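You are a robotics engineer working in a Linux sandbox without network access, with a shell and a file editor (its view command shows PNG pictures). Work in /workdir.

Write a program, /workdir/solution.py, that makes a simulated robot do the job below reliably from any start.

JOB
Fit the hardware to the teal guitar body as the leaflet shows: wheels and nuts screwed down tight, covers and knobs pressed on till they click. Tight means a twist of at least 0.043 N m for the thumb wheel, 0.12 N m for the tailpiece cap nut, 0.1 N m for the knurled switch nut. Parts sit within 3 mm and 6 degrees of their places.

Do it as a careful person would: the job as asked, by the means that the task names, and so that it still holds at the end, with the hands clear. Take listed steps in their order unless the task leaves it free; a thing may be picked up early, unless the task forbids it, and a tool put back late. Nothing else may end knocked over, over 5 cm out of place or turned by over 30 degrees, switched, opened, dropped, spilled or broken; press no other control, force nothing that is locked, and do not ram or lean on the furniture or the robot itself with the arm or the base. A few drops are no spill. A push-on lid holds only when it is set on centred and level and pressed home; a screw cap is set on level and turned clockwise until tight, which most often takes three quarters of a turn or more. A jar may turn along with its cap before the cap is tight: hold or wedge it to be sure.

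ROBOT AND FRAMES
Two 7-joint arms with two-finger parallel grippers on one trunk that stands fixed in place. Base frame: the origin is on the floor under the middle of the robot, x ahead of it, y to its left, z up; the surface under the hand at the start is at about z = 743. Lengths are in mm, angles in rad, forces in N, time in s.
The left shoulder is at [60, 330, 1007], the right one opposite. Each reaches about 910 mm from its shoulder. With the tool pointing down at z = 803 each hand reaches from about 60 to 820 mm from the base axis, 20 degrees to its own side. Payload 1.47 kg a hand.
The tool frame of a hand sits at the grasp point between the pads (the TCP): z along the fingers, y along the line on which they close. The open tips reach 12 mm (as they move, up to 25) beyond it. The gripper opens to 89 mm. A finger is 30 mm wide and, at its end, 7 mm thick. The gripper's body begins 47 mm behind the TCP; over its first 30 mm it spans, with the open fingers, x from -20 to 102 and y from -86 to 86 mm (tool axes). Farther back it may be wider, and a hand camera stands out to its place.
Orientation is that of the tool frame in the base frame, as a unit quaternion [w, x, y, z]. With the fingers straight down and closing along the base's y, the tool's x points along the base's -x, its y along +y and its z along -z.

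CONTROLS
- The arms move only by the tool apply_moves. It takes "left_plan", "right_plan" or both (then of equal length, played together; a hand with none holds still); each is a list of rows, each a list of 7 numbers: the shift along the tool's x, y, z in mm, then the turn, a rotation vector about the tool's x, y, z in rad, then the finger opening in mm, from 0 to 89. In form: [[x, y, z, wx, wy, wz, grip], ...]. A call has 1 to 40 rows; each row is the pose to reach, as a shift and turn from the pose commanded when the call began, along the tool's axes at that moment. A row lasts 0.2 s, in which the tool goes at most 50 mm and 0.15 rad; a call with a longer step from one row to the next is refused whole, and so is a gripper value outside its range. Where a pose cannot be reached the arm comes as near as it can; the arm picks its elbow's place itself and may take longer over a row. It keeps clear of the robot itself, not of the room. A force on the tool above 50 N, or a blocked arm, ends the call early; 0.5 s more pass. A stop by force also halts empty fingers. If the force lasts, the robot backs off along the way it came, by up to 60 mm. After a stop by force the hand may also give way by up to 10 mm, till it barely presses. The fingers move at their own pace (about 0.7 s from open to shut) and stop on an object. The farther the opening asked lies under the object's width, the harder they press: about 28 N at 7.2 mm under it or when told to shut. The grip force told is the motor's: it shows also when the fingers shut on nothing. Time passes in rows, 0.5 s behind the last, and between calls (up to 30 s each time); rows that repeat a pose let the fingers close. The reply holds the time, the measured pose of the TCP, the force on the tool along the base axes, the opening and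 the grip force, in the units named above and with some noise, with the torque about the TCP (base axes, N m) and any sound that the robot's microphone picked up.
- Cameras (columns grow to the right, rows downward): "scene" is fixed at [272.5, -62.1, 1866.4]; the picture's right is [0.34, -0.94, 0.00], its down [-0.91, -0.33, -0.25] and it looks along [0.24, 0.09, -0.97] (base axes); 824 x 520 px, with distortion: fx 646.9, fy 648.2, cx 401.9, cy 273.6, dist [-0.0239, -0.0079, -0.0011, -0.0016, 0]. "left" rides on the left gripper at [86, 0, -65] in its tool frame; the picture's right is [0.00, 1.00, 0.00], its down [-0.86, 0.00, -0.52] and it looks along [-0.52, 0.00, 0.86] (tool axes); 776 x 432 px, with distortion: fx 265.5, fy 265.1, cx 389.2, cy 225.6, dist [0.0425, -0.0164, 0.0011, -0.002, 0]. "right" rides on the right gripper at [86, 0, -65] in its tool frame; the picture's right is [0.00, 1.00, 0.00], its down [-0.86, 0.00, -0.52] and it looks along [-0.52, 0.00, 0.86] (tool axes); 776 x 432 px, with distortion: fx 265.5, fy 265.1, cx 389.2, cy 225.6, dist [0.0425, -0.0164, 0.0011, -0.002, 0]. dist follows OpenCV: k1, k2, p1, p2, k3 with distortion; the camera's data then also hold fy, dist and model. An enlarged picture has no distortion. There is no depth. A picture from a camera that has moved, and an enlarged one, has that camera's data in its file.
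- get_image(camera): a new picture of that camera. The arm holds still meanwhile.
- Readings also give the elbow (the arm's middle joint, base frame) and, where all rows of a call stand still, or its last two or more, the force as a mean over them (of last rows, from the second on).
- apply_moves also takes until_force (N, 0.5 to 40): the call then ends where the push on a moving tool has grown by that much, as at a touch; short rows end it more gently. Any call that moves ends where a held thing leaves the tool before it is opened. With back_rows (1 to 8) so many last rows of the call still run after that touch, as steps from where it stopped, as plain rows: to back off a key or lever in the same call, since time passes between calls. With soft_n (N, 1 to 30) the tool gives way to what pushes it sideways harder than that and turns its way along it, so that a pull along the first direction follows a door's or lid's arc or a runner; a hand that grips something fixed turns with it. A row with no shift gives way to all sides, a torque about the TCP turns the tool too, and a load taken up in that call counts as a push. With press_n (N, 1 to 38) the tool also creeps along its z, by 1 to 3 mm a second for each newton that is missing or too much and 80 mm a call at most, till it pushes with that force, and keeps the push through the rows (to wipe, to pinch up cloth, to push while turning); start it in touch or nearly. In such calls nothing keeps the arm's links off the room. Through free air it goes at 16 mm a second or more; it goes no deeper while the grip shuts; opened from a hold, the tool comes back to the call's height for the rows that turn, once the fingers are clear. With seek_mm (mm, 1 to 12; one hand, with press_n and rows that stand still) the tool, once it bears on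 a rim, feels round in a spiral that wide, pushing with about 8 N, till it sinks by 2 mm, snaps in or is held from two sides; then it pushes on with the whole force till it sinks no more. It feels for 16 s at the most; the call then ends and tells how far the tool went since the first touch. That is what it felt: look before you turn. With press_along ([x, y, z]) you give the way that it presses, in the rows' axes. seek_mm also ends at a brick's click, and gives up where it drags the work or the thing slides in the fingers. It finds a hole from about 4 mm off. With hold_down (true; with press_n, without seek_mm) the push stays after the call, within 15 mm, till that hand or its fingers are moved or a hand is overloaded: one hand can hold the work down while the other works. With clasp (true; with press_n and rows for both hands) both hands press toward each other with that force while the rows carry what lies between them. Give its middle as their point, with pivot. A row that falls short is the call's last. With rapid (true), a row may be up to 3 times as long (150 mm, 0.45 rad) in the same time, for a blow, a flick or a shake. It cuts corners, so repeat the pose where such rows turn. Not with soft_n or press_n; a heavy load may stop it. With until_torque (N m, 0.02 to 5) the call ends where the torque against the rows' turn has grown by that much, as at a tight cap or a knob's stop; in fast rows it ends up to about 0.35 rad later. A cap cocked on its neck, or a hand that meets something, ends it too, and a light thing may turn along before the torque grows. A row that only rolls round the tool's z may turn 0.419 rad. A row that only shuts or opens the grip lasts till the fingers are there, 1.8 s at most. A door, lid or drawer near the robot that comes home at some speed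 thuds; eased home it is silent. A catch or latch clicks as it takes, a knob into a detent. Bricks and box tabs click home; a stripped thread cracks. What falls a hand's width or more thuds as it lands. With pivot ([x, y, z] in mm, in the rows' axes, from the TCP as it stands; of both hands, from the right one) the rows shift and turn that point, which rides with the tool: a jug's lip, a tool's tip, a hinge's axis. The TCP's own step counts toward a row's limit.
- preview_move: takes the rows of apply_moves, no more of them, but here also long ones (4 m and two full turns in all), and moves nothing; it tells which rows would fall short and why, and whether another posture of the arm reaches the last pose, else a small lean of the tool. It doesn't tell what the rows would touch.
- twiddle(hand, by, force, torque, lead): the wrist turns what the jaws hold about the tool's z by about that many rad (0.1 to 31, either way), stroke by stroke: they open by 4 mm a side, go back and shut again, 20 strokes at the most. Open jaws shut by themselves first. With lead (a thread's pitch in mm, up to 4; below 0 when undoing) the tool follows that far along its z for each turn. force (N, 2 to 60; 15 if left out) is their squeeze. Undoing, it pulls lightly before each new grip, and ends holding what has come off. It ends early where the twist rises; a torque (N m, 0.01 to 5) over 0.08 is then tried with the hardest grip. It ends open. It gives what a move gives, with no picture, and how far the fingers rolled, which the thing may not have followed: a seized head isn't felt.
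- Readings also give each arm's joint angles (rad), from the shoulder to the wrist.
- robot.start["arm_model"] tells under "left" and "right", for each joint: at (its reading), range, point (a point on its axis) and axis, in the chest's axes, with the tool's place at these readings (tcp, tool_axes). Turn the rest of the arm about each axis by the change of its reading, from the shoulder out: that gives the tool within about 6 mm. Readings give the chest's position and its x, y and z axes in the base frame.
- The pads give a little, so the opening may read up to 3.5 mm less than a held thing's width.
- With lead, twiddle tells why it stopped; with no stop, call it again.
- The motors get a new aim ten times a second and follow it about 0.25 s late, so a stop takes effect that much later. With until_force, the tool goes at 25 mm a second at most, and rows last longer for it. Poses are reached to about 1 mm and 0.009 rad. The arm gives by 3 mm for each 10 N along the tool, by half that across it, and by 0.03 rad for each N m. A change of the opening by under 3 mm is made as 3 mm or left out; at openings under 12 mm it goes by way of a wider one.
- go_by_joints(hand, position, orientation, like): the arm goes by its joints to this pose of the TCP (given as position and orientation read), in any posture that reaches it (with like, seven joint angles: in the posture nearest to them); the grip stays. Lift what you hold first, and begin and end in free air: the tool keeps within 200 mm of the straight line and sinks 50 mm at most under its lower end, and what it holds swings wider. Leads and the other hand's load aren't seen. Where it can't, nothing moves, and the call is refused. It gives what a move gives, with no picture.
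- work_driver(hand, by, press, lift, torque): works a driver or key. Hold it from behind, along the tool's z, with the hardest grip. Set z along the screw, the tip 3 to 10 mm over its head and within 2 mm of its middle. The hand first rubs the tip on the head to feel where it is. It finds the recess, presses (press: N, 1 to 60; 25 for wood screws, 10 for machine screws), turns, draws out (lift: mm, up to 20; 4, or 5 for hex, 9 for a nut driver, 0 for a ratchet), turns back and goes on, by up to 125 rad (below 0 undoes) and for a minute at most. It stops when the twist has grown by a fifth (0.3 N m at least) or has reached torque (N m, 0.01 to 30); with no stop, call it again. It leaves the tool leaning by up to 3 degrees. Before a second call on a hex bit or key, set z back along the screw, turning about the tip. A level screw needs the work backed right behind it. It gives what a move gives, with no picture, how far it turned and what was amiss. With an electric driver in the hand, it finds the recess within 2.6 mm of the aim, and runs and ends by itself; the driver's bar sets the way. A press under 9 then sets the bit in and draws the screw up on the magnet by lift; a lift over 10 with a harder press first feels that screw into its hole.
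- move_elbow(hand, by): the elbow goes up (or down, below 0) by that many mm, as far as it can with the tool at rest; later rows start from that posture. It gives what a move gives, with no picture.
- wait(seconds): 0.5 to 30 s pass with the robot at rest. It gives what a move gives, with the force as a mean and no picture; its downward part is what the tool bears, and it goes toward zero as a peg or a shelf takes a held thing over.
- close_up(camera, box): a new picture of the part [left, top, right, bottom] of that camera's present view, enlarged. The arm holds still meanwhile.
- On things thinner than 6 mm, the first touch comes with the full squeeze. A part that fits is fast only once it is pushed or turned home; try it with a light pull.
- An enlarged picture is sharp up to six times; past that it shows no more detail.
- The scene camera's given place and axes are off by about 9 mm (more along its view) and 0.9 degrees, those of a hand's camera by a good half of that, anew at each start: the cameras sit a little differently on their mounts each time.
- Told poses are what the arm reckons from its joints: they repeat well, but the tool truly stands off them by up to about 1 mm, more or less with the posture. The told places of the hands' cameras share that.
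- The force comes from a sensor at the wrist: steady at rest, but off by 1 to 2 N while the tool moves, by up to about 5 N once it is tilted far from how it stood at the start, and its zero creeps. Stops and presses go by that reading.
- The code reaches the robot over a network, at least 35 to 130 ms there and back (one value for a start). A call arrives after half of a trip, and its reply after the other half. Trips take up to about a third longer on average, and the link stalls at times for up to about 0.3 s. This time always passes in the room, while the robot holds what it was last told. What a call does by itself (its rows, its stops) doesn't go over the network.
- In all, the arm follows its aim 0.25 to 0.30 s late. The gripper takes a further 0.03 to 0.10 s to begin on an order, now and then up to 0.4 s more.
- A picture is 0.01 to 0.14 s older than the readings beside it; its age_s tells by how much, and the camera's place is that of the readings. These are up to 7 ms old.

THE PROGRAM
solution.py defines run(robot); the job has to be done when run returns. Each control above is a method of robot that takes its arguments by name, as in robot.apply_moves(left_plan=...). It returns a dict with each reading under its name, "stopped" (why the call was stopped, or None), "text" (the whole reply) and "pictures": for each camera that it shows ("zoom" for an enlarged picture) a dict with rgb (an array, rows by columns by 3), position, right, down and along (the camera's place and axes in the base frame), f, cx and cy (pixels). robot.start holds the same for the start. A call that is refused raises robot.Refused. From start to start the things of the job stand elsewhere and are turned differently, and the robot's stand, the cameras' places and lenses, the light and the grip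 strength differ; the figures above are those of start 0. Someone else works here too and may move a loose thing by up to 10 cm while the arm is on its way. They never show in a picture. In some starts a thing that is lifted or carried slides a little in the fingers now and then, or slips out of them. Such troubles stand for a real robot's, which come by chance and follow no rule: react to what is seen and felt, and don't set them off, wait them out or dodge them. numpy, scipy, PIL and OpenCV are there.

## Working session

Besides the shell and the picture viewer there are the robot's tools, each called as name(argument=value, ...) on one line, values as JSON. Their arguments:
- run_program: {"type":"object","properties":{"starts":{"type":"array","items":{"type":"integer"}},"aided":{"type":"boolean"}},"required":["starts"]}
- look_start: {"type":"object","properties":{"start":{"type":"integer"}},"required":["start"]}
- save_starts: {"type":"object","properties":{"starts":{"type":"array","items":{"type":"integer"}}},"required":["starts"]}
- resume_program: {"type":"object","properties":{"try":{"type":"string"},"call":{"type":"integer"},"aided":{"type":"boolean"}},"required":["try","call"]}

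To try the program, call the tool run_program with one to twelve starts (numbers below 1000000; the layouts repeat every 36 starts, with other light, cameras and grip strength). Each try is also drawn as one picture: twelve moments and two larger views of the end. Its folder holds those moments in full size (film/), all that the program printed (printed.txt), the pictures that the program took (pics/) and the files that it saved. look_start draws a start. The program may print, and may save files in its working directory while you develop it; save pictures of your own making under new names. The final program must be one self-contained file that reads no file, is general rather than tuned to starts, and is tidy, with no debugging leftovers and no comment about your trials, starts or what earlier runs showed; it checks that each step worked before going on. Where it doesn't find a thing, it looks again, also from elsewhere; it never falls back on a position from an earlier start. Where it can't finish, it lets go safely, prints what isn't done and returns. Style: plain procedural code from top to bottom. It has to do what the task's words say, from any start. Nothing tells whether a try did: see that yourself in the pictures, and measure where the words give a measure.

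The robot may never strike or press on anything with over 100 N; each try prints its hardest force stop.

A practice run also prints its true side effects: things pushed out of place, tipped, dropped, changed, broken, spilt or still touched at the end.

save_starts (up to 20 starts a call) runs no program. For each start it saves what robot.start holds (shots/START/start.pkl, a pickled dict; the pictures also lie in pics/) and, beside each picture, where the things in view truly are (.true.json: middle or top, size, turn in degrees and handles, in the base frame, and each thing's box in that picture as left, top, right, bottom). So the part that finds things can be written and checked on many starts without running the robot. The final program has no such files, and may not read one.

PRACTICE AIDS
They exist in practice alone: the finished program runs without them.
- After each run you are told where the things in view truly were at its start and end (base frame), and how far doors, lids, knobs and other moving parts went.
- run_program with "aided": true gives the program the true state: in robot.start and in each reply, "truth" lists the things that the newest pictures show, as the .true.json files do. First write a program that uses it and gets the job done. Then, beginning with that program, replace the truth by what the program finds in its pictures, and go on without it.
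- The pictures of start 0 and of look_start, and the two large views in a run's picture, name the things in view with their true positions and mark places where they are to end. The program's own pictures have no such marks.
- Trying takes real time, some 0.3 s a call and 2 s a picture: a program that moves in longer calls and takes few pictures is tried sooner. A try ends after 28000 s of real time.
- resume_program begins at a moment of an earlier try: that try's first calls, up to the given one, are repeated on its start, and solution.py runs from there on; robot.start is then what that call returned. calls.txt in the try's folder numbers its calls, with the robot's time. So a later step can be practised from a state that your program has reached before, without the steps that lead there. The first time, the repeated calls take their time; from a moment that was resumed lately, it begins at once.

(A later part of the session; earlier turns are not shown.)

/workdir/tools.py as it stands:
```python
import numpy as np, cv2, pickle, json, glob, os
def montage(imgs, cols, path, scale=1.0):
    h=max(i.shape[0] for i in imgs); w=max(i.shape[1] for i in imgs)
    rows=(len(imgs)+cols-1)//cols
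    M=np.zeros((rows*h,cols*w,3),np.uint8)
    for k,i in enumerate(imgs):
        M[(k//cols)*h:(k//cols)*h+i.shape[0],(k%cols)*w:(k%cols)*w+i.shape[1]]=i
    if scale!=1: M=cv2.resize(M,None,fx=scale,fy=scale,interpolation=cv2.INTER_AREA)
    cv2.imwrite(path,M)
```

View /workdir/tmp/m0.png

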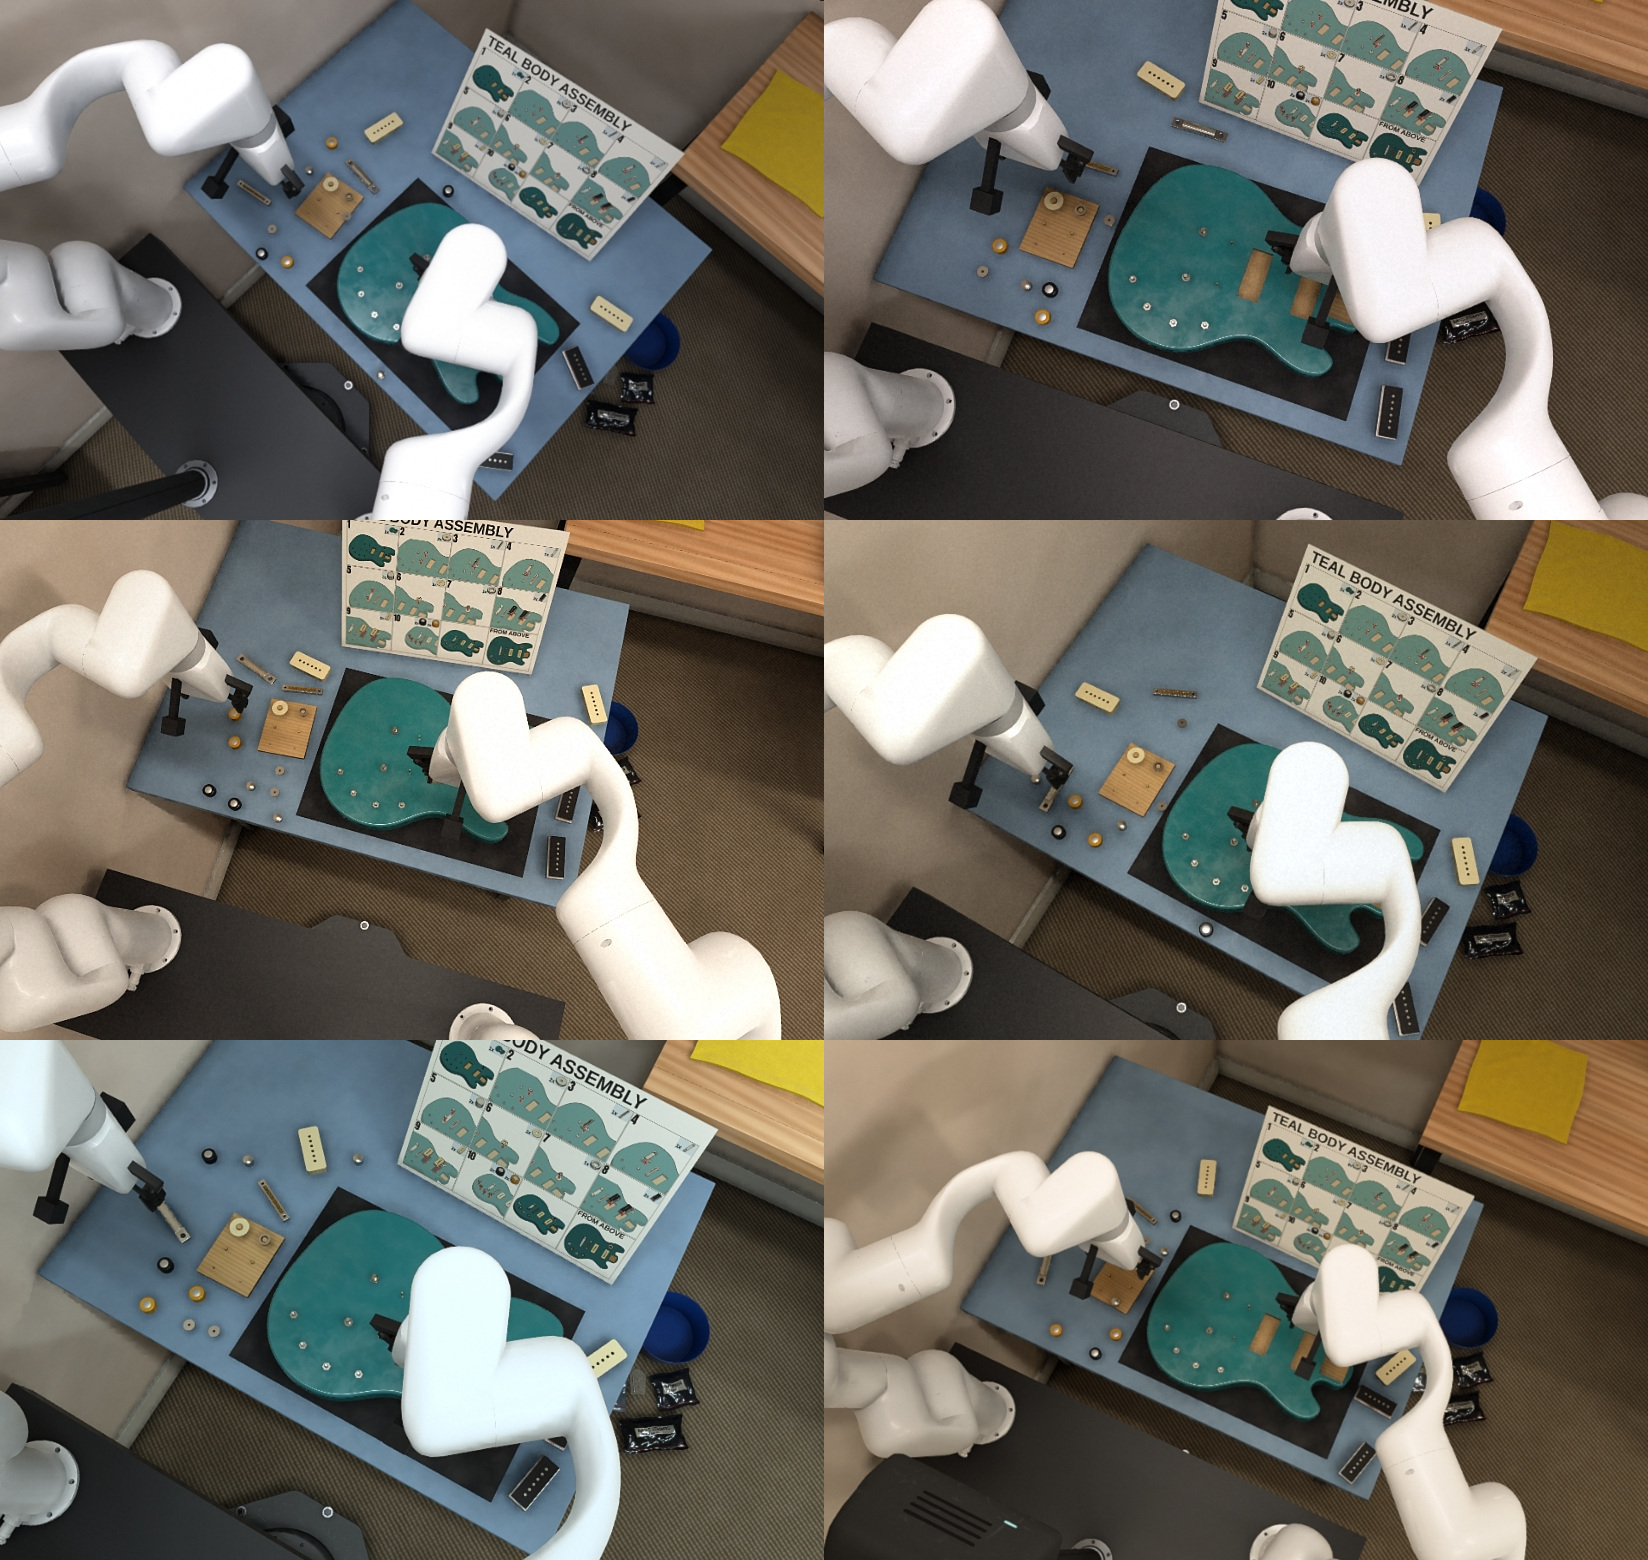

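```bash
cd /workdir; python3 -c "
from tools import *
montage([cv2.imread(f'shots/{i}/pics/000_scene.png') for i in range(13,19)],2,f'tmp/m2.png')
montage([cv2.imread(f'shots/{i}/pics/000_right.png') for i in range(1,9)],2,f'tmp/m3.png')
import collections
A=collections.defaultdict(list)
for i in range(20):
    T={}
    for c in ('scene','left','right'):
        for t in json.load(open(f'shots/{i}/pics/000_{c}.true.json'))['things']:
            T[(t['name'],tuple(t['centre']))]=t
    for t in T.values(): A[t['name']].append((i,*[int(v) for v in t['centre']],int(t['yaw']),t['tilt']))
for k,v in A.items(): print(k,v)
"
```

```text
saddle bridge [(0, 675, 356, 746, -106, 0), (1, 382, 366, 746, 10, 0), (2, 544, 213, 746, 1, 0), (3, 635, 209, 746, 9, 0), (4, 729, 242, 746, -158, 0), (5, 634, 266, 746, -27, 0), (6, 594, 247, 746, 164, 0), (7, 591, 282, 746, -1, 0), (8, 559, 375, 746, 103, 0), (9, 636, 358, 746, 180, 0), (10, 623, 263, 746, 1, 0), (11, 631, 236, 746, 169, 0), (12, 684, 314, 746, -73, 0), (13, 643, 415, 746, 8, 0), (14, 662, 403, 746, -151, 0), (15, 729, 229, 746, -171, 0), (16, 543, 300, 746, -28, 0), (17, 403, 369, 746, -82, 0), (18, 566, 315, 746, -4, 0), (19, 464, 299, 746, -81, 0)]
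tailpiece [(0, 629, 266, 746, -143, 0), (1, 577, 226, 746, -5, 0), (2, 671, 61, 746, 1, 0), (3, 656, 323, 746, -21, 0), (4, 446, 340, 746, 93, 0), (5, 521, 404, 746, -24, 0), (6, 398, 377, 746, 105, 0), (7, 608, 378, 746, -88, 0), (8, 756, 163, 746, 23, 0), (9, 694, 247, 746, 12, 0), (10, 668, 253, 746, 0, 0), (11, 556, 232, 746, 20, 0), (12, 584, 226, 746, 6, 0), (13, 541, 469, 746, -117, 0), (14, 484, 393, 746, 36, 0), (15, 680, 370, 746, -6, 0), (16, 635, 254, 746, 14, 0), (17, 629, 268, 746, -1, 0), (18, 618, 254, 746, -3, 0), (19, 679, 218, 746, 12, 0)]
switch ring [(0, 543, 283, 756, -97, 0), (1, 512, 256, 756, -82, 0), (2, 458, 250, 756, -91, 0), (3, 577, 238, 756, -85, 0), (4, 571, 237, 756, -90, 0), (5, 561, 286, 756, -89, 0), (6, 470, 232, 756, -94, 0), (7, 509, 286, 756, -85, 0), (8, 520, 229, 756, -91, 0), (9, 521, 337, 756, -90, 0), (10, 521, 287, 756, -90, 0), (11, 459, 242, 756, -102, 0), (12, 498, 251, 756, -88, 0), (13, 581, 339, 756, -89, 0), (14, 508, 300, 756, -93, 0), (15, 531, 339, 756, -85, 0), (16, 459, 283, 756, -90, 0), (17, 546, 287, 756, -97, 0), (18, 478, 292, 756, -84, 0), (19, 571, 237, 756, -90, 0)]
soapbar pickup [(0, 354, -321, 751, -94, 0), (0, 491, -335, 751, -102, 0), (1, 332, -380, 751, 37, 0), (1, 586, -388, 751, 154, 0), (2, 304, -396, 751, -82, 0), (2, 425, -379, 751, -85, 0), (3, 423, -389, 751, -81, 0), (3, 542, -389, 751, -92, 0), (4, 388, -395, 751, 126, 0), (4, 543, -378, 751, -98, 0), (5, 425, -328, 751, 76, 0), (5, 531, -331, 751, -91, 0), (6, 287, -392, 751, -107, 0), (6, 416, -379, 751, -5, 0), (7, 373, -347, 751, -73, 0), (7, 480, -346, 751, -85, 0), (8, 363, -413, 751, 100, 0), (8, 498, -394, 751, 140, 0), (9, 362, -293, 751, -99, 0), (9, 476, -286, 751, -164, 0), (10, 341, -347, 751, 180, 0), (10, 455, -341, 751, -116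, 0), (11, 312, -381, 751, 79, 0), (11, 418, -397, 751, -131, 0), (12, 295, -377, 751, -86, 0), (12, 405, -377, 751, -88, 0), (13, 410, -274, 751, -91, 0), (13, 522, -295, 751, 131, 0), (14, 369, -334, 751, -92, 0), (14, 510, -353, 751, -94, 0), (15, 396, -278, 752, 169, 2), (15, 496, -275, 751, -96, 0), (16, 257, -342, 751, -175, 0), (16, 454, -325, 751, -103, 0), (17, 339, -342, 751, -128, 0), (17, 491, -333, 751, -123, 0), (18, 457, -346, 751, 176, 0), (18, 691, -335, 751, -23, 0), (19, 422, -410, 751, 103, 0), (19, 526, -391, 751, -90, 0)]
knurled switch nut [(0, 537, 233, 756, -97, 0), (1, 519, 207, 756, -82, 0), (2, 457, 200, 756, -91, 0), (3, 582, 188, 756, -85, 0), (4, 571, 187, 756, -90, 0), (5, 562, 236, 756, -89, 0), (6, 466, 182, 756, -94, 0), (7, 513, 236, 756, -85, 0), (8, 519, 179, 756, -91, 0), (9, 521, 287, 756, -90, 0), (10, 521, 237, 756, -90, 0), (11, 449, 193, 756, -102, 0), (12, 499, 201, 756, -88, 0), (13, 582, 289, 756, -89, 0), (14, 506, 250, 756, -93, 0), (15, 536, 289, 756, -85, 0), (16, 459, 233, 756, -90, 0), (17, 540, 238, 756, -97, 0), (18, 483, 243, 756, -84, 0), (19, 571, 187, 756, -90, 0)]
soapbar cover [(0, 556, 380, 747, -77, 0), (0, 678, -356, 747, -79, 0), (1, 692, 272, 747, -101, 0), (1, 719, -367, 747, -172, 0), (2, 737, 158, 747, -15, 0), (2, 610, -383, 747, -73, 0), (3, 691, 209, 747, -12, 0), (3, 766, -402, 747, -65, 0), (4, 645, 373, 747, 1, 0), (4, 673, -394, 747, -58, 0), (5, 749, 257, 747, 132, 0), (5, 642, -339, 747, -117, 0), (6, 728, 149, 747, 110, 0), (6, 501, -390, 747, -115, 0), (7, 758, 221, 747, 42, 0), (7, 623, -336, 747, -83, 0), (8, 676, 204, 747, -173, 0), (8, 676, -377, 747, 78, 0), (9, 786, 390, 747, 41, 0), (9, 651, -275, 747, -93, 0), (10, 821, 198, 747, 87, 0), (10, 572, -343, 747, -124, 0), (11, 644, 125, 747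, -173, 0), (11, 726, -347, 747, 62, 0), (12, 708, 162, 747, -119, 0), (12, 608, -383, 747, -57, 0), (13, 823, 311, 747, -35, 0), (13, 706, -272, 747, 112, 0), (14, 801, 292, 747, -146, 0), (14, 720, -278, 747, 132, 0), (15, 767, 366, 747, 171, 0), (15, 645, -283, 747, 26, 0), (16, 736, 266, 747, -109, 0), (16, 598, -332, 747, 67, 0), (17, 678, 299, 747, -3, 0), (17, 651, -339, 747, -98, 0), (18, 733, 374, 747, -112, 0), (18, 324, -342, 747, -5, 0), (19, 578, 321, 747, -119, 0), (19, 791, -306, 747, 95, 0)]
thumb wheel [(0, 697, 200, 743, 56, 0), (0, 297, -65, 743, -63, 0), (1, 353, 276, 743, -175, 0), (1, 485, 179, 751, -24, 0), (2, 459, 150, 743, 143, 0), (2, 304, 320, 743, -26, 0), (3, 401, 190, 743, -116, 0), (3, 448, 195, 743, 124, 0), (4, 508, 143, 743, -97, 0), (4, 677, 197, 743, -143, 0), (5, 390, 226, 743, -127, 0), (5, 379, 267, 743, 22, 0), (6, 534, 205, 743, 126, 0), (6, 534, 304, 743, 13, 0), (7, 313, 358, 743, -98, 0), (7, 421, 292, 751, -51, 0), (8, 468, 224, 752, -12, 5), (8, 331, 299, 743, 172, 0), (9, 326, 272, 743, -66, 0), (9, 699, 97, 743, 151, 0), (10, 680, 14, 743, -47, 0), (10, 732, 353, 743, -118, 0), (11, 393, 353, 743, 16, 0), (11, 244, -82, 743, 81, 0), (12, 359, 182, 743, 94, 0), (12, 505, 141, 743, 53, 0), (13, 366, 308, 743, 93, 0), (13, 644, 296, 743, -2, 0), (14, 378, 215, 743, 71, 0), (14, 694, 90, 743, -103, 0), (15, 621, 403, 743, 32, 0), (15, 367, 339, 743, 54, 0), (16, 662, 86, 743, 140, 0), (16, 603, 364, 743, -174, 0), (17, 736, 228, 743, 101, 0), (17, 461, 421, 743, -103, 0), (18, 775, 167, 743, 166, 0), (18, 718, 312, 743, -119, 0), (19, 729, 14, 743, 90, 0), (19, 731, 221, 743, -2, 0)]
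tailpiece cap nut [(0, 391, 240, 747, 170, 0), (0, 759, 183, 747, 177, 0), (1, 503, 317, 747, -177, 0), (1, 297, -111, 747, -57, 0), (2, 305, 239, 747, -106, 0), (2, 526, 369, 747, 137, 0), (3, 351, 166, 747, -108, 0), (3, 400, 242, 747, -99, 0), (4, 439, 188, 747, -117, 0), (4, 441, 381, 747, 47, 0), (5, 677, 345, 747, -37, 0), (5, 772, 178, 747, 39, 0), (6, 379, 196, 755, -132, 0), (6, 528, 156, 747, -62, 0), (7, 373, 363, 747, -71, 0), (7, 346, 310, 747, 41, 0), (8, 373, 271, 747, 173, 0), (8, 396, 372, 747, -66, 0), (9, 551, 429, 747, 0, 0), (9, 393, 308, 747, -127, 0), (10, 388, 229, 747, -102, 0), (10, 596, 359, 747, -108, 0), (11, 434, 148, 747, 92, 0), (11, 749, 194, 747, -8, 0), (12, 645, -50, 747, 33, 0), (12, 328, 145, 747, 93, 0), (13, 539, 242, 749, -91, 12), (13, 434, 395, 747, 46, 0), (14, 565, 209, 747, -27, 0), (14, 363, 283, 747, 101, 0), (15, 770, 226, 747, -96, 0), (15, 359, 297, 747, 146, 0), (16, 293, 332, 747, -60, 0), (16, 307, 246, 747, 98, 0), (17, 790, 300, 747, -87, 0), (17, 698, -73, 747, 47, 0), (18, 501, 414, 747, 157, 0), (18, 334, 364, 747, -125, 0), (19, 477, 211, 755, -42, 0), (19, 423, 209, 747, 44, 0)]
gold knob [(0, 434, 370, 747, 65, 0), (0, 333, 271, 747, -149, 0), (1, 584, 330, 747, 155, 0), (1, 326, 197, 747, -152, 0), (2, 354, 309, 747, 84, 0), (2, 265, 192, 747, 171, 0), (3, 481, 306, 747, 147, 0), (3, 541, 329, 747, -26, 0), (4, 438, 291, 747, 130, 0), (4, 393, 217, 747, 144, 0), (5, 429, 285, 747, 22, 0), (5, 374, 345, 747, -156, 0), (6, 273, 281, 747, -58, 0), (6, 318, 164, 747, -90, 0), (7, 426, 378, 747, 21, 0), (7, 374, 223, 747, -74, 0), (8, 328, 185, 747, 86, 0), (8, 458, 351, 747, 20, 0), (9, 583, 383, 747, -54, 0), (9, 376, 405, 747, -105, 0), (10, 502, 402, 747, -105, 0), (10, 481, 346, 747, 21, 0), (11, 340, 352, 747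, 69, 0), (11, 569, 363, 747, 74, 0), (12, 348, 237, 747, -169, 0), (12, 384, 345, 747, 152, 0), (13, 348, 205, 747, 71, 0), (13, 801, 393, 747, -87, 0), (14, 398, 410, 747, -123, 0), (14, 597, 335, 747, -108, 0), (15, 299, 78, 747, 92, 0), (15, 455, 406, 747, 63, 0), (16, 248, 250, 747, -111, 0), (16, 408, 436, 747, 17, 0), (17, 393, 223, 747, -10, 0), (17, 539, 358, 747, 89, 0), (18, 296, 125, 747, 17, 0), (18, 426, 401, 747, 72, 0), (19, 345, 107, 747, 67, 0), (19, 377, 170, 747, -81, 0)]
black knob [(0, 383, 291, 747, -74, 0), (0, 322, 335, 747, 23, 0), (1, 683, 63, 747, -156, 0), (1, 300, 250, 747, 11, 0), (2, 556, 318, 747, -167, 0), (2, 312, 199, 747, -9, 0), (3, 356, 261, 747, 58, 0), (3, 368, 321, 747, 141, 0), (4, 347, -41, 747, 18, 0), (4, 373, 285, 747, -150, 0), (5, 446, 360, 747, 63, 0), (5, 652, 411, 747, -122, 0), (6, 264, 183, 747, -103, 0), (6, 615, 172, 747, -7, 0), (7, 297, 64, 747, -147, 0), (7, 323, 252, 747, 123, 0), (8, 377, 230, 747, 69, 0), (8, 684, 298, 747, -58, 0), (9, 424, 398, 747, -95, 0), (9, 481, 435, 747, -162, 0), (10, 336, 227, 747, -149, 0), (10, 385, 394, 747, -55, 0), (11, 244, 71, 747, 114, 0), (11, 308, 252, 747, 133, 0), (12, 280, 239, 747, 116, 0), (12, 316, 186, 747, 86, 0), (13, 357, 388, 747, -31, 0), (13, 721, 329, 747, -136, 0), (14, 336, 353, 747, 76, 0), (14, 671, 216, 747, 125, 0), (15, 297, 234, 747, -53, 0), (15, 445, 464, 747, 59, 0), (16, 280, 204, 747, -100, 0), (16, 355, 371, 747, 165, 0), (17, 742, 361, 747, -12, 0), (17, 345, 233, 747, -69, 0), (18, 337, 271, 747, 163, 0), (18, 701, 109, 747, -147, 0), (19, 353, 238, 747, 128, 0), (19, 627, 245, 747, -163, 0)]
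```

View /workdir/tmp/m2.png

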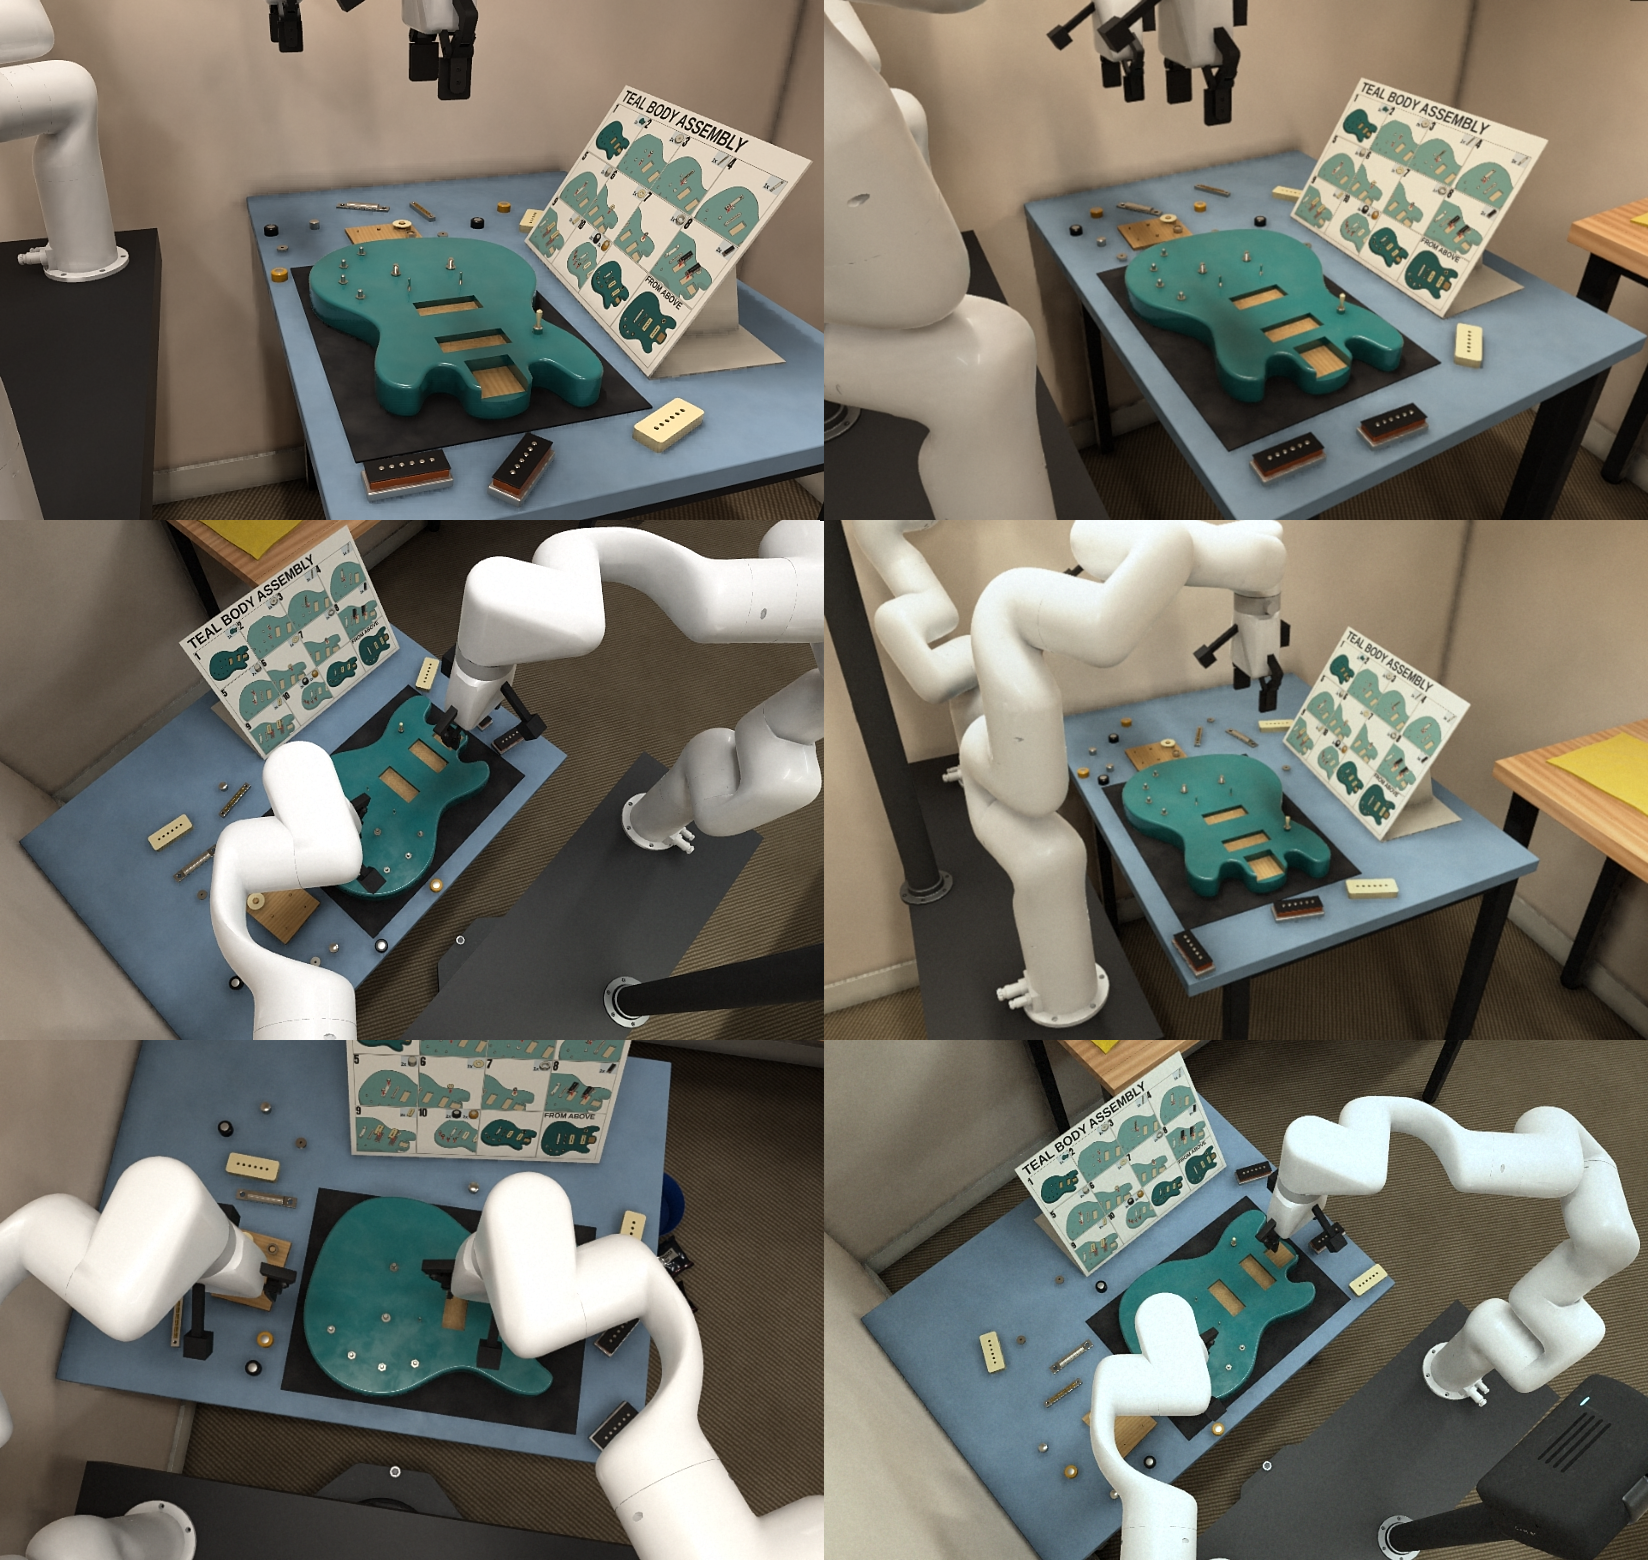

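View /workdir/tmp/m3.png

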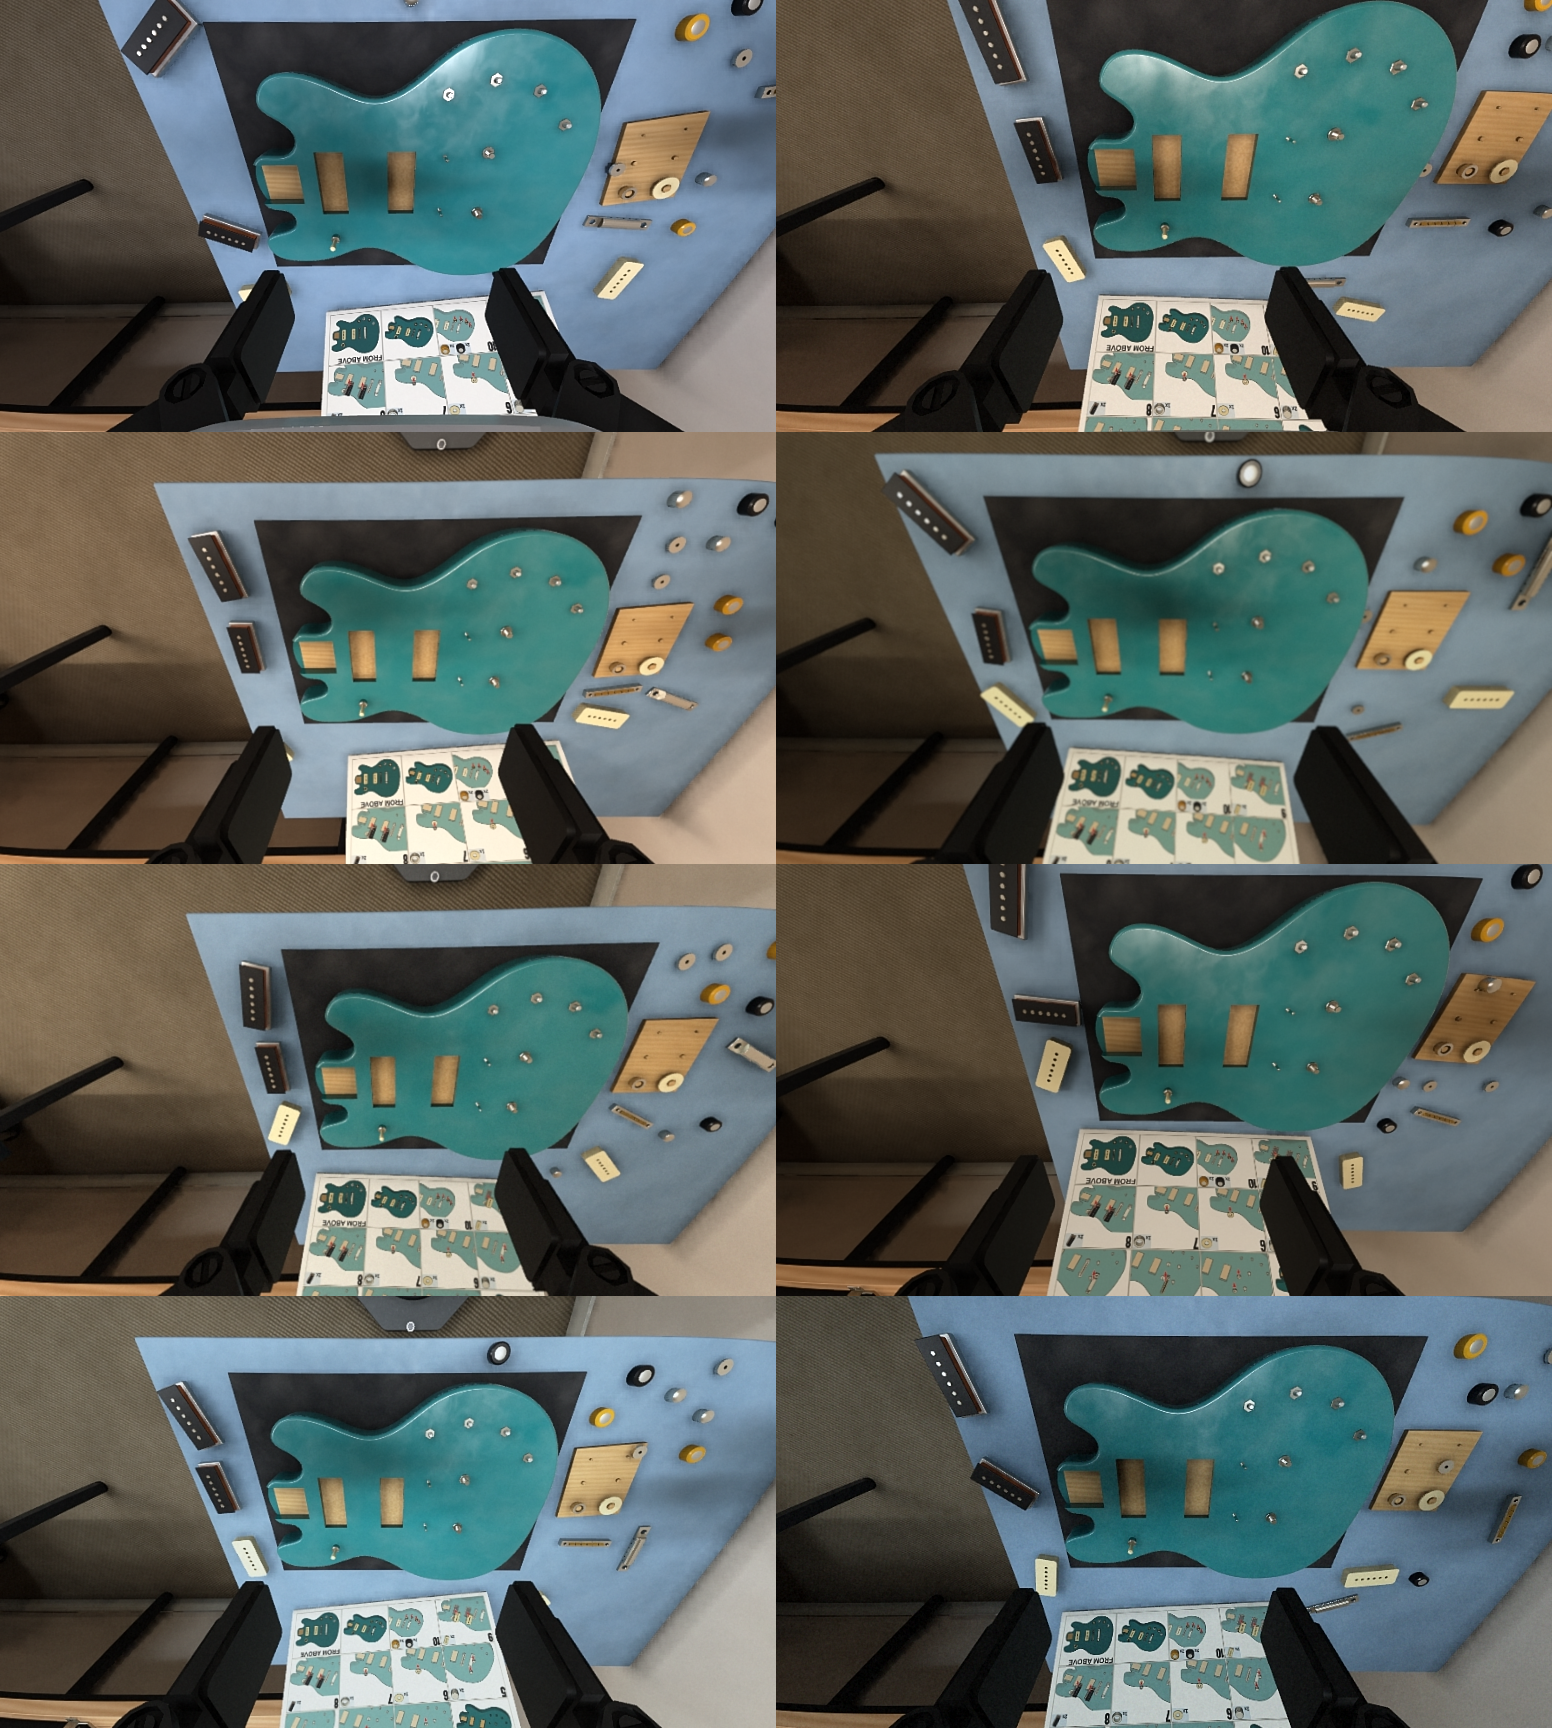

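```bash
cd /workdir; cat > dev.py <<'EOF'
import numpy as np, pickle, cv2, time
from scipy.spatial.transform import Rotation as Rot
class S: pass
def init(robot):
    S.robot=robot; S.r=robot.start; S.grip={h:S.r[h+'_grip_width'] for h in('left','right')}; S.n=0; S.log=[]
def call(name,**k):
    r=getattr(S.robot,name)(**k)
    if 'left_position' in r: S.r=r
    return r
def pose(h):
    w,x,y,z=S.r[h+'_orientation']
    return np.array(S.r[h+'_position'],float), Rot.from_quat([x,y,z,w]).as_matrix()
def down(yaw=0,tilt=0,roll=0):
    return Rot.from_euler('z',yaw).as_matrix()@np.diag([-1.,1,-1])@Rot.from_euler('y',tilt).as_matrix()@Rot.from_euler('x',roll).as_matrix()
def rows_to(h,p,R=None,grip=None,step=40,turn=0.14,hold=0):
    p0,R0=pose(h)
    if R is None: R=R0
    if grip is not None: S.grip[h]=grip
    d=R0.T@(np.array(p,float)-p0); w=Rot.from_matrix(R0.T@R).as_rotvec()
    n=int(max(1,np.ceil(np.linalg.norm(d)/step),np.ceil(np.linalg.norm(w)/turn)))
    rows=[[*map(float,d*i/n),*map(float,w*i/n),float(min(89,S.grip[h]))] for i in range(1,n+1)]
    return rows+[rows[-1]]*hold
def move(h,p,R=None,grip=None,step=40,turn=0.14,hold=0,**k):
    r=call('apply_moves',**{h+'_plan':rows_to(h,p,R,grip,step,turn,hold)},**k)
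    if r['stopped']: print('STOP',r['stopped'])
    return r
def rel(h,d,n=1,w=(0,0,0),grip=None,hold=0,**k):
    if grip is not None: S.grip[h]=grip
    rows=[[*[float(v*i/n) for v in d],*[float(v*i/n) for v in w],float(min(89,S.grip[h]))] for i in range(1,n+1)]
    return call('apply_moves',**{h+'_plan':rows+[rows[-1]]*hold},**k)
CAMP=np.array([86.,0,-65]); a=np.arctan2(0.52,0.8542)
CAMR=np.array([[0,1,0],[-np.cos(a),0,-np.sin(a)],[-np.sin(a),0,np.cos(a)]]).T
def pix(h,P):
    p,R=pose(h); q=CAMR.T@(R.T@(np.array(P,float)-p)-CAMP)
    return np.array([389.2+265.5*q[0]/q[2],225.6+265.1*q[1]/q[2]])
def keep(r,key,tag):
    pic=dict(r['pictures'][key]); pic['tag']=tag; pic['r']={k:v for k,v in S.r.items() if k not in('pictures','text','arm_model')}
    S.log.append(pic); return pic
def snap(h,tag=''):
    return keep(call('get_image',camera=h),h,tag)
def zoom(h,P,z=4,tag=''):
    u,v=pix(h,P); w,hh=388/z,216/z
    u=np.clip(u,w,776-w); v=np.clip(v,hh,432-hh)
    return keep(call('close_up',camera=h,box=[int(u-w),int(v-hh),int(u+w),int(v+hh)]),'zoom',tag)
def dump(name='log.pkl'):
    pickle.dump(S.log,open(name,'wb'))
def brief(r,h):
    lines=[l for l in r['text'].split('\n') if not l.startswith(('left' if h=='right' else 'right','chest',h+'_joint',h+'_elbow'))]
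    print('  '+' | '.join(lines).replace(h+'_',''))
def truth(name):
    return [t for t in S.robot.start['truth'] if t['name']==name]
def lookat(h,P,dist=130,yaw=0,tilt=0,off=0.0):
    R=down(yaw,tilt); d=CAMR@np.array([0,np.sin(off),np.cos(off)])
    return move(h,np.array(P,float)-R@(CAMP+dist*d),R)
EOF
cat > solution.py <<'EOF'
from dev import *
def run(robot):
    init(robot)
    t0=time.time()
    r=move('right',[380,-330,1000],down()); print(r['text']); print(r.keys(), list(r['pictures'].keys()), time.time()-t0)
    for name in ['thumb wheel','tailpiece cap nut','saddle bridge','tailpiece','switch ring','knurled switch nut','soapbar cover','gold knob','black knob']:
        t=max(truth(name),key=lambda t:t['centre'][1] if name!='tailpiece cap nut' else -t['centre'][0])
        P=np.array(t['centre'])
        move('left',P+[0,0,100],down())
        r=move('left',P+[0,0,45],down())
        brief(r,'left')
        t0=time.time()
        zoom('left',P,6 if t['size'][1]<30 else 4 if t['size'][1]<50 else 2,name)
        print(time.time()-t0)
        move('left',P+[0,0,100],down())
    move('left',[480,50,900],down())
    p=snap('left'); print({k:v for k,v in p.items() if k not in('rgb','r')})
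    move('left',[420,330,1000],down())
    P=np.array(truth('soapbar pickup')[1]['centre'])
    move('right',P+[0,0,50],down(0.8)); zoom('right',P,2,'pickup')
    dump()
EOF
```

```text
(no output)
```

run_program(starts=[0], aided=true)

```text
start 0: the program crashed; ended at 0 s after 0 calls; force stops 0; side effects: none; picture: runs/003_start0/film.png
truly, at the start (base frame, mm): saddle bridge middle [675.0, 356.0, 746.0], turned -106.0 degrees; tailpiece middle [629.0, 266.0, 746.0], turned -143.0 degrees; switch ring middle [543.0, 283.0, 756.0], turned -97.0 degrees; soapbar pickup middle [354.0, -321.0, 751.0], turned -94.0 degrees; soapbar pickup middle [491.0, -335.0, 751.0], turned -102.0 degrees; knurled switch nut middle [537.0, 233.0, 756.0], turned -97.0 degrees; soapbar cover middle [556.0, 380.0, 747.0], turned -77.0 degrees; thumb wheel middle [697.0, 200.0, 743.0], turned 56.0 degrees; tailpiece cap nut middle [391.0, 240.0, 747.0], turned 170.0 degrees; soapbar cover middle [678.0, -356.0, 747.0], turned -79.0 degrees; thumb wheel middle [297.0, -65.0, 743.0], turned -63.0 degrees; tailpiece cap nut middle [759.0, 183.0, 747.0], turned 177.0 degrees; gold knob middle [434.0, 370.0, 747.0], turned 65.0 degrees; black knob middle [383.0, 291.0, 747.0], turned -74.0 degrees; gold knob middle [333.0, 271.0, 747.0], turned -149.0 degrees; black knob middle [322.0, 335.0, 747.0], turned 23.0 degrees
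truly, at the end (base frame, mm): saddle bridge middle [675.0, 356.0, 746.0], turned -106.0 degrees; tailpiece middle [629.0, 266.0, 746.0], turned -143.0 degrees; switch ring middle [543.0, 283.0, 756.0], turned -97.0 degrees; soapbar pickup middle [354.0, -321.0, 751.0], turned -94.0 degrees; soapbar pickup middle [491.0, -335.0, 751.0], turned -102.0 degrees; knurled switch nut middle [537.0, 233.0, 756.0], turned -97.0 degrees; soapbar cover middle [556.0, 380.0, 747.0], turned -77.0 degrees; thumb wheel middle [697.0, 200.0, 743.0], turned 56.0 degrees; tailpiece cap nut middle [391.0, 240.0, 747.0], turned 170.0 degrees; soapbar cover middle [678.0, -356.0, 747.0], turned -79.0 degrees; thumb wheel middle [297.0, -65.0, 743.0], turned -63.0 degrees; tailpiece cap nut middle [759.0, 183.0, 747.0], turned 177.0 degrees; gold knob middle [434.0, 370.0, 747.0], turned 65.0 degrees; black knob middle [383.0, 291.0, 747.0], turned -74.0 degrees; gold knob middle [333.0, 271.0, 747.0], turned -149.0 degrees; black knob middle [322.0, 335.0, 747.0], turned 23.0 degrees
Traceback (most recent call last):
  File "solution.py", line 1, in <module>
    from dev import *
ModuleNotFoundError: No module named 'dev'
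```

```bash
cd /workdir; tail -n +2 solution.py > e1.py; cat dev.py e1.py > solution.py
```

```text
(no output)
```

run_program(starts=[0], aided=true)

```text
start 0: the program ran to its end; ended at 48 s after 42 calls; force stops 0; side effects: none; picture: runs/004_start0/film.png
truly, at the start (base frame, mm): saddle bridge middle [675.0, 356.0, 746.0], turned -106.0 degrees; tailpiece middle [629.0, 266.0, 746.0], turned -143.0 degrees; switch ring middle [543.0, 283.0, 756.0], turned -97.0 degrees; soapbar pickup middle [354.0, -321.0, 751.0], turned -94.0 degrees; soapbar pickup middle [491.0, -335.0, 751.0], turned -102.0 degrees; knurled switch nut middle [537.0, 233.0, 756.0], turned -97.0 degrees; soapbar cover middle [556.0, 380.0, 747.0], turned -77.0 degrees; thumb wheel middle [697.0, 200.0, 743.0], turned 56.0 degrees; tailpiece cap nut middle [391.0, 240.0, 747.0], turned 170.0 degrees; soapbar cover middle [678.0, -356.0, 747.0], turned -79.0 degrees; thumb wheel middle [297.0, -65.0, 743.0], turned -63.0 degrees; tailpiece cap nut middle [759.0, 183.0, 747.0], turned 177.0 degrees; gold knob middle [434.0, 370.0, 747.0], turned 65.0 degrees; black knob middle [383.0, 291.0, 747.0], turned -74.0 degrees; gold knob middle [333.0, 271.0, 747.0], turned -149.0 degrees; black knob middle [322.0, 335.0, 747.0], turned 23.0 degrees
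truly, at the end (base frame, mm): saddle bridge middle [675.0, 356.0, 746.0], turned -106.0 degrees; tailpiece middle [629.0, 266.0, 746.0], turned -143.0 degrees; switch ring middle [543.0, 283.0, 756.0], turned -97.0 degrees; soapbar pickup middle [354.0, -321.0, 751.0], turned -94.0 degrees; soapbar pickup middle [491.0, -335.0, 751.0], turned -102.0 degrees; knurled switch nut middle [537.0, 233.0, 756.0], turned -97.0 degrees; soapbar cover middle [556.0, 380.0, 747.0], turned -77.0 degrees; thumb wheel middle [697.0, 200.0, 743.0], turned 56.0 degrees; tailpiece cap nut middle [391.0, 240.0, 747.0], turned 170.0 degrees; soapbar cover middle [678.0, -356.0, 747.0], turned -79.0 degrees; thumb wheel middle [297.0, -65.0, 743.0], turned -63.0 degrees; tailpiece cap nut middle [759.0, 183.0, 747.0], turned 177.0 degrees; gold knob middle [434.0, 370.0, 747.0], turned 65.0 degrees; black knob middle [383.0, 291.0, 747.0], turned -74.0 degrees; gold knob middle [333.0, 271.0, 747.0], turned -149.0 degrees; black knob middle [322.0, 335.0, 747.0], turned 23.0 degrees
 1.0, 0.0] | wrist_force: [0.1, -0.1, 0.2] | wrist_torque: [0.02, 0.02, 0.01] | grip_width: 88.8 | finger_force: 0.0 | left joints allow a turn about the tool's z of: [6.283, -0.349]
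1.2516050338745117
  time: 15.8 | position: [675.3, 355.3, 791.7] | orientation: [-0.002, 0.001, 1.0, 0.0] | wrist_force: [0.0, 0.1, 0.5] | wrist_torque: [-0.02, 0.01, 0.01] | grip_width: 88.8 | finger_force: 0.1 | left joints allow a turn about the tool's z of: [5.934, -0.524]
0.6533498764038086
  time: 20.8 | position: [629.5, 265.7, 792.0] | orientation: [-0.002, 0.001, 1.0, -0.002] | wrist_force: [0.0, 0.3, 0.0] | wrist_torque: [-0.03, 0.01, 0.0] | grip_width: 88.8 | finger_force: 0.0 | left joints allow a turn about the tool's z of: [6.283, -0.349]
0.7079846858978271
  time: 24.1 | position: [543.6, 283.0, 801.0] | orientation: [-0.004, -0.002, 1.0, 0.002] | wrist_force: [-0.3, 0.1, -0.4] | wrist_torque: [-0.03, -0.05, 0.0] | grip_width: 88.8 | finger_force: 0.1 | left joints allow a turn about the tool's z of: [6.283, -0.524]
0.7057223320007324
  time: 27.1 | position: [536.5, 232.9, 800.7] | orientation: [-0.003, -0.001, 1.0, -0.002] | wrist_force: [0.0, 0.1, 0.3] | wrist_torque: [-0.02, 0.0, 0.0] | grip_width: 88.8 | finger_force: 0.1 | left joints allow a turn about the tool's z of: [6.283, -0.349]
0.7257580757141113
  time: 30.8 | position: [555.9, 379.8, 791.5] | orientation: [-0.003, 0.001, 1.0, 0.002] | wrist_force: [0.0, 0.2, -0.3] | wrist_torque: [-0.03, 0.0, 0.01] | grip_width: 88.8 | finger_force: 0.0 | left joints allow a turn about the tool's z of: [5.934, -0.698]
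0.7438509464263916
  time: 35.1 | position: [434.5, 370.2, 792.4] | orientation: [-0.002, 0.0, 1.0, -0.001] | wrist_force: [0.2, 0.1, -0.1] | wrist_torque: [-0.01, 0.04, 0.02] | grip_width: 88.8 | finger_force: 0.0 | left joints allow a turn about the tool's z of: [5.934, -0.698]
0.607036828994751
  time: 38.4 | position: [321.3, 335.1, 792.6] | orientation: [-0.005, 0.001, 1.0, 0.001] | wrist_force: [-0.3, -0.1, 0.0] | wrist_torque: [0.0, -0.03, 0.01] | grip_width: 88.8 | finger_force: 0.1 | left joints allow a turn about the tool's z of: [6.283, 0.0]
0.6861937046051025
{'position': array([394. ,  50.9, 963.7]), 'right': array([-0.0052,  1.    ,  0.0018]), 'down': array([0.856 , 0.0036, 0.517 ]), 'along': array([ 0.517 ,  0.0042, -0.856 ]), 'f': 265.5, 'cx': 389.2, 'cy': 225.6, 'fy': 265.1, 'dist': array([ 0.0425, -0.0164,  0.0011, -0.002 ,  0.    ]), 'model': 'radial', 'age_s': 0.024, 'tag': ''}
```

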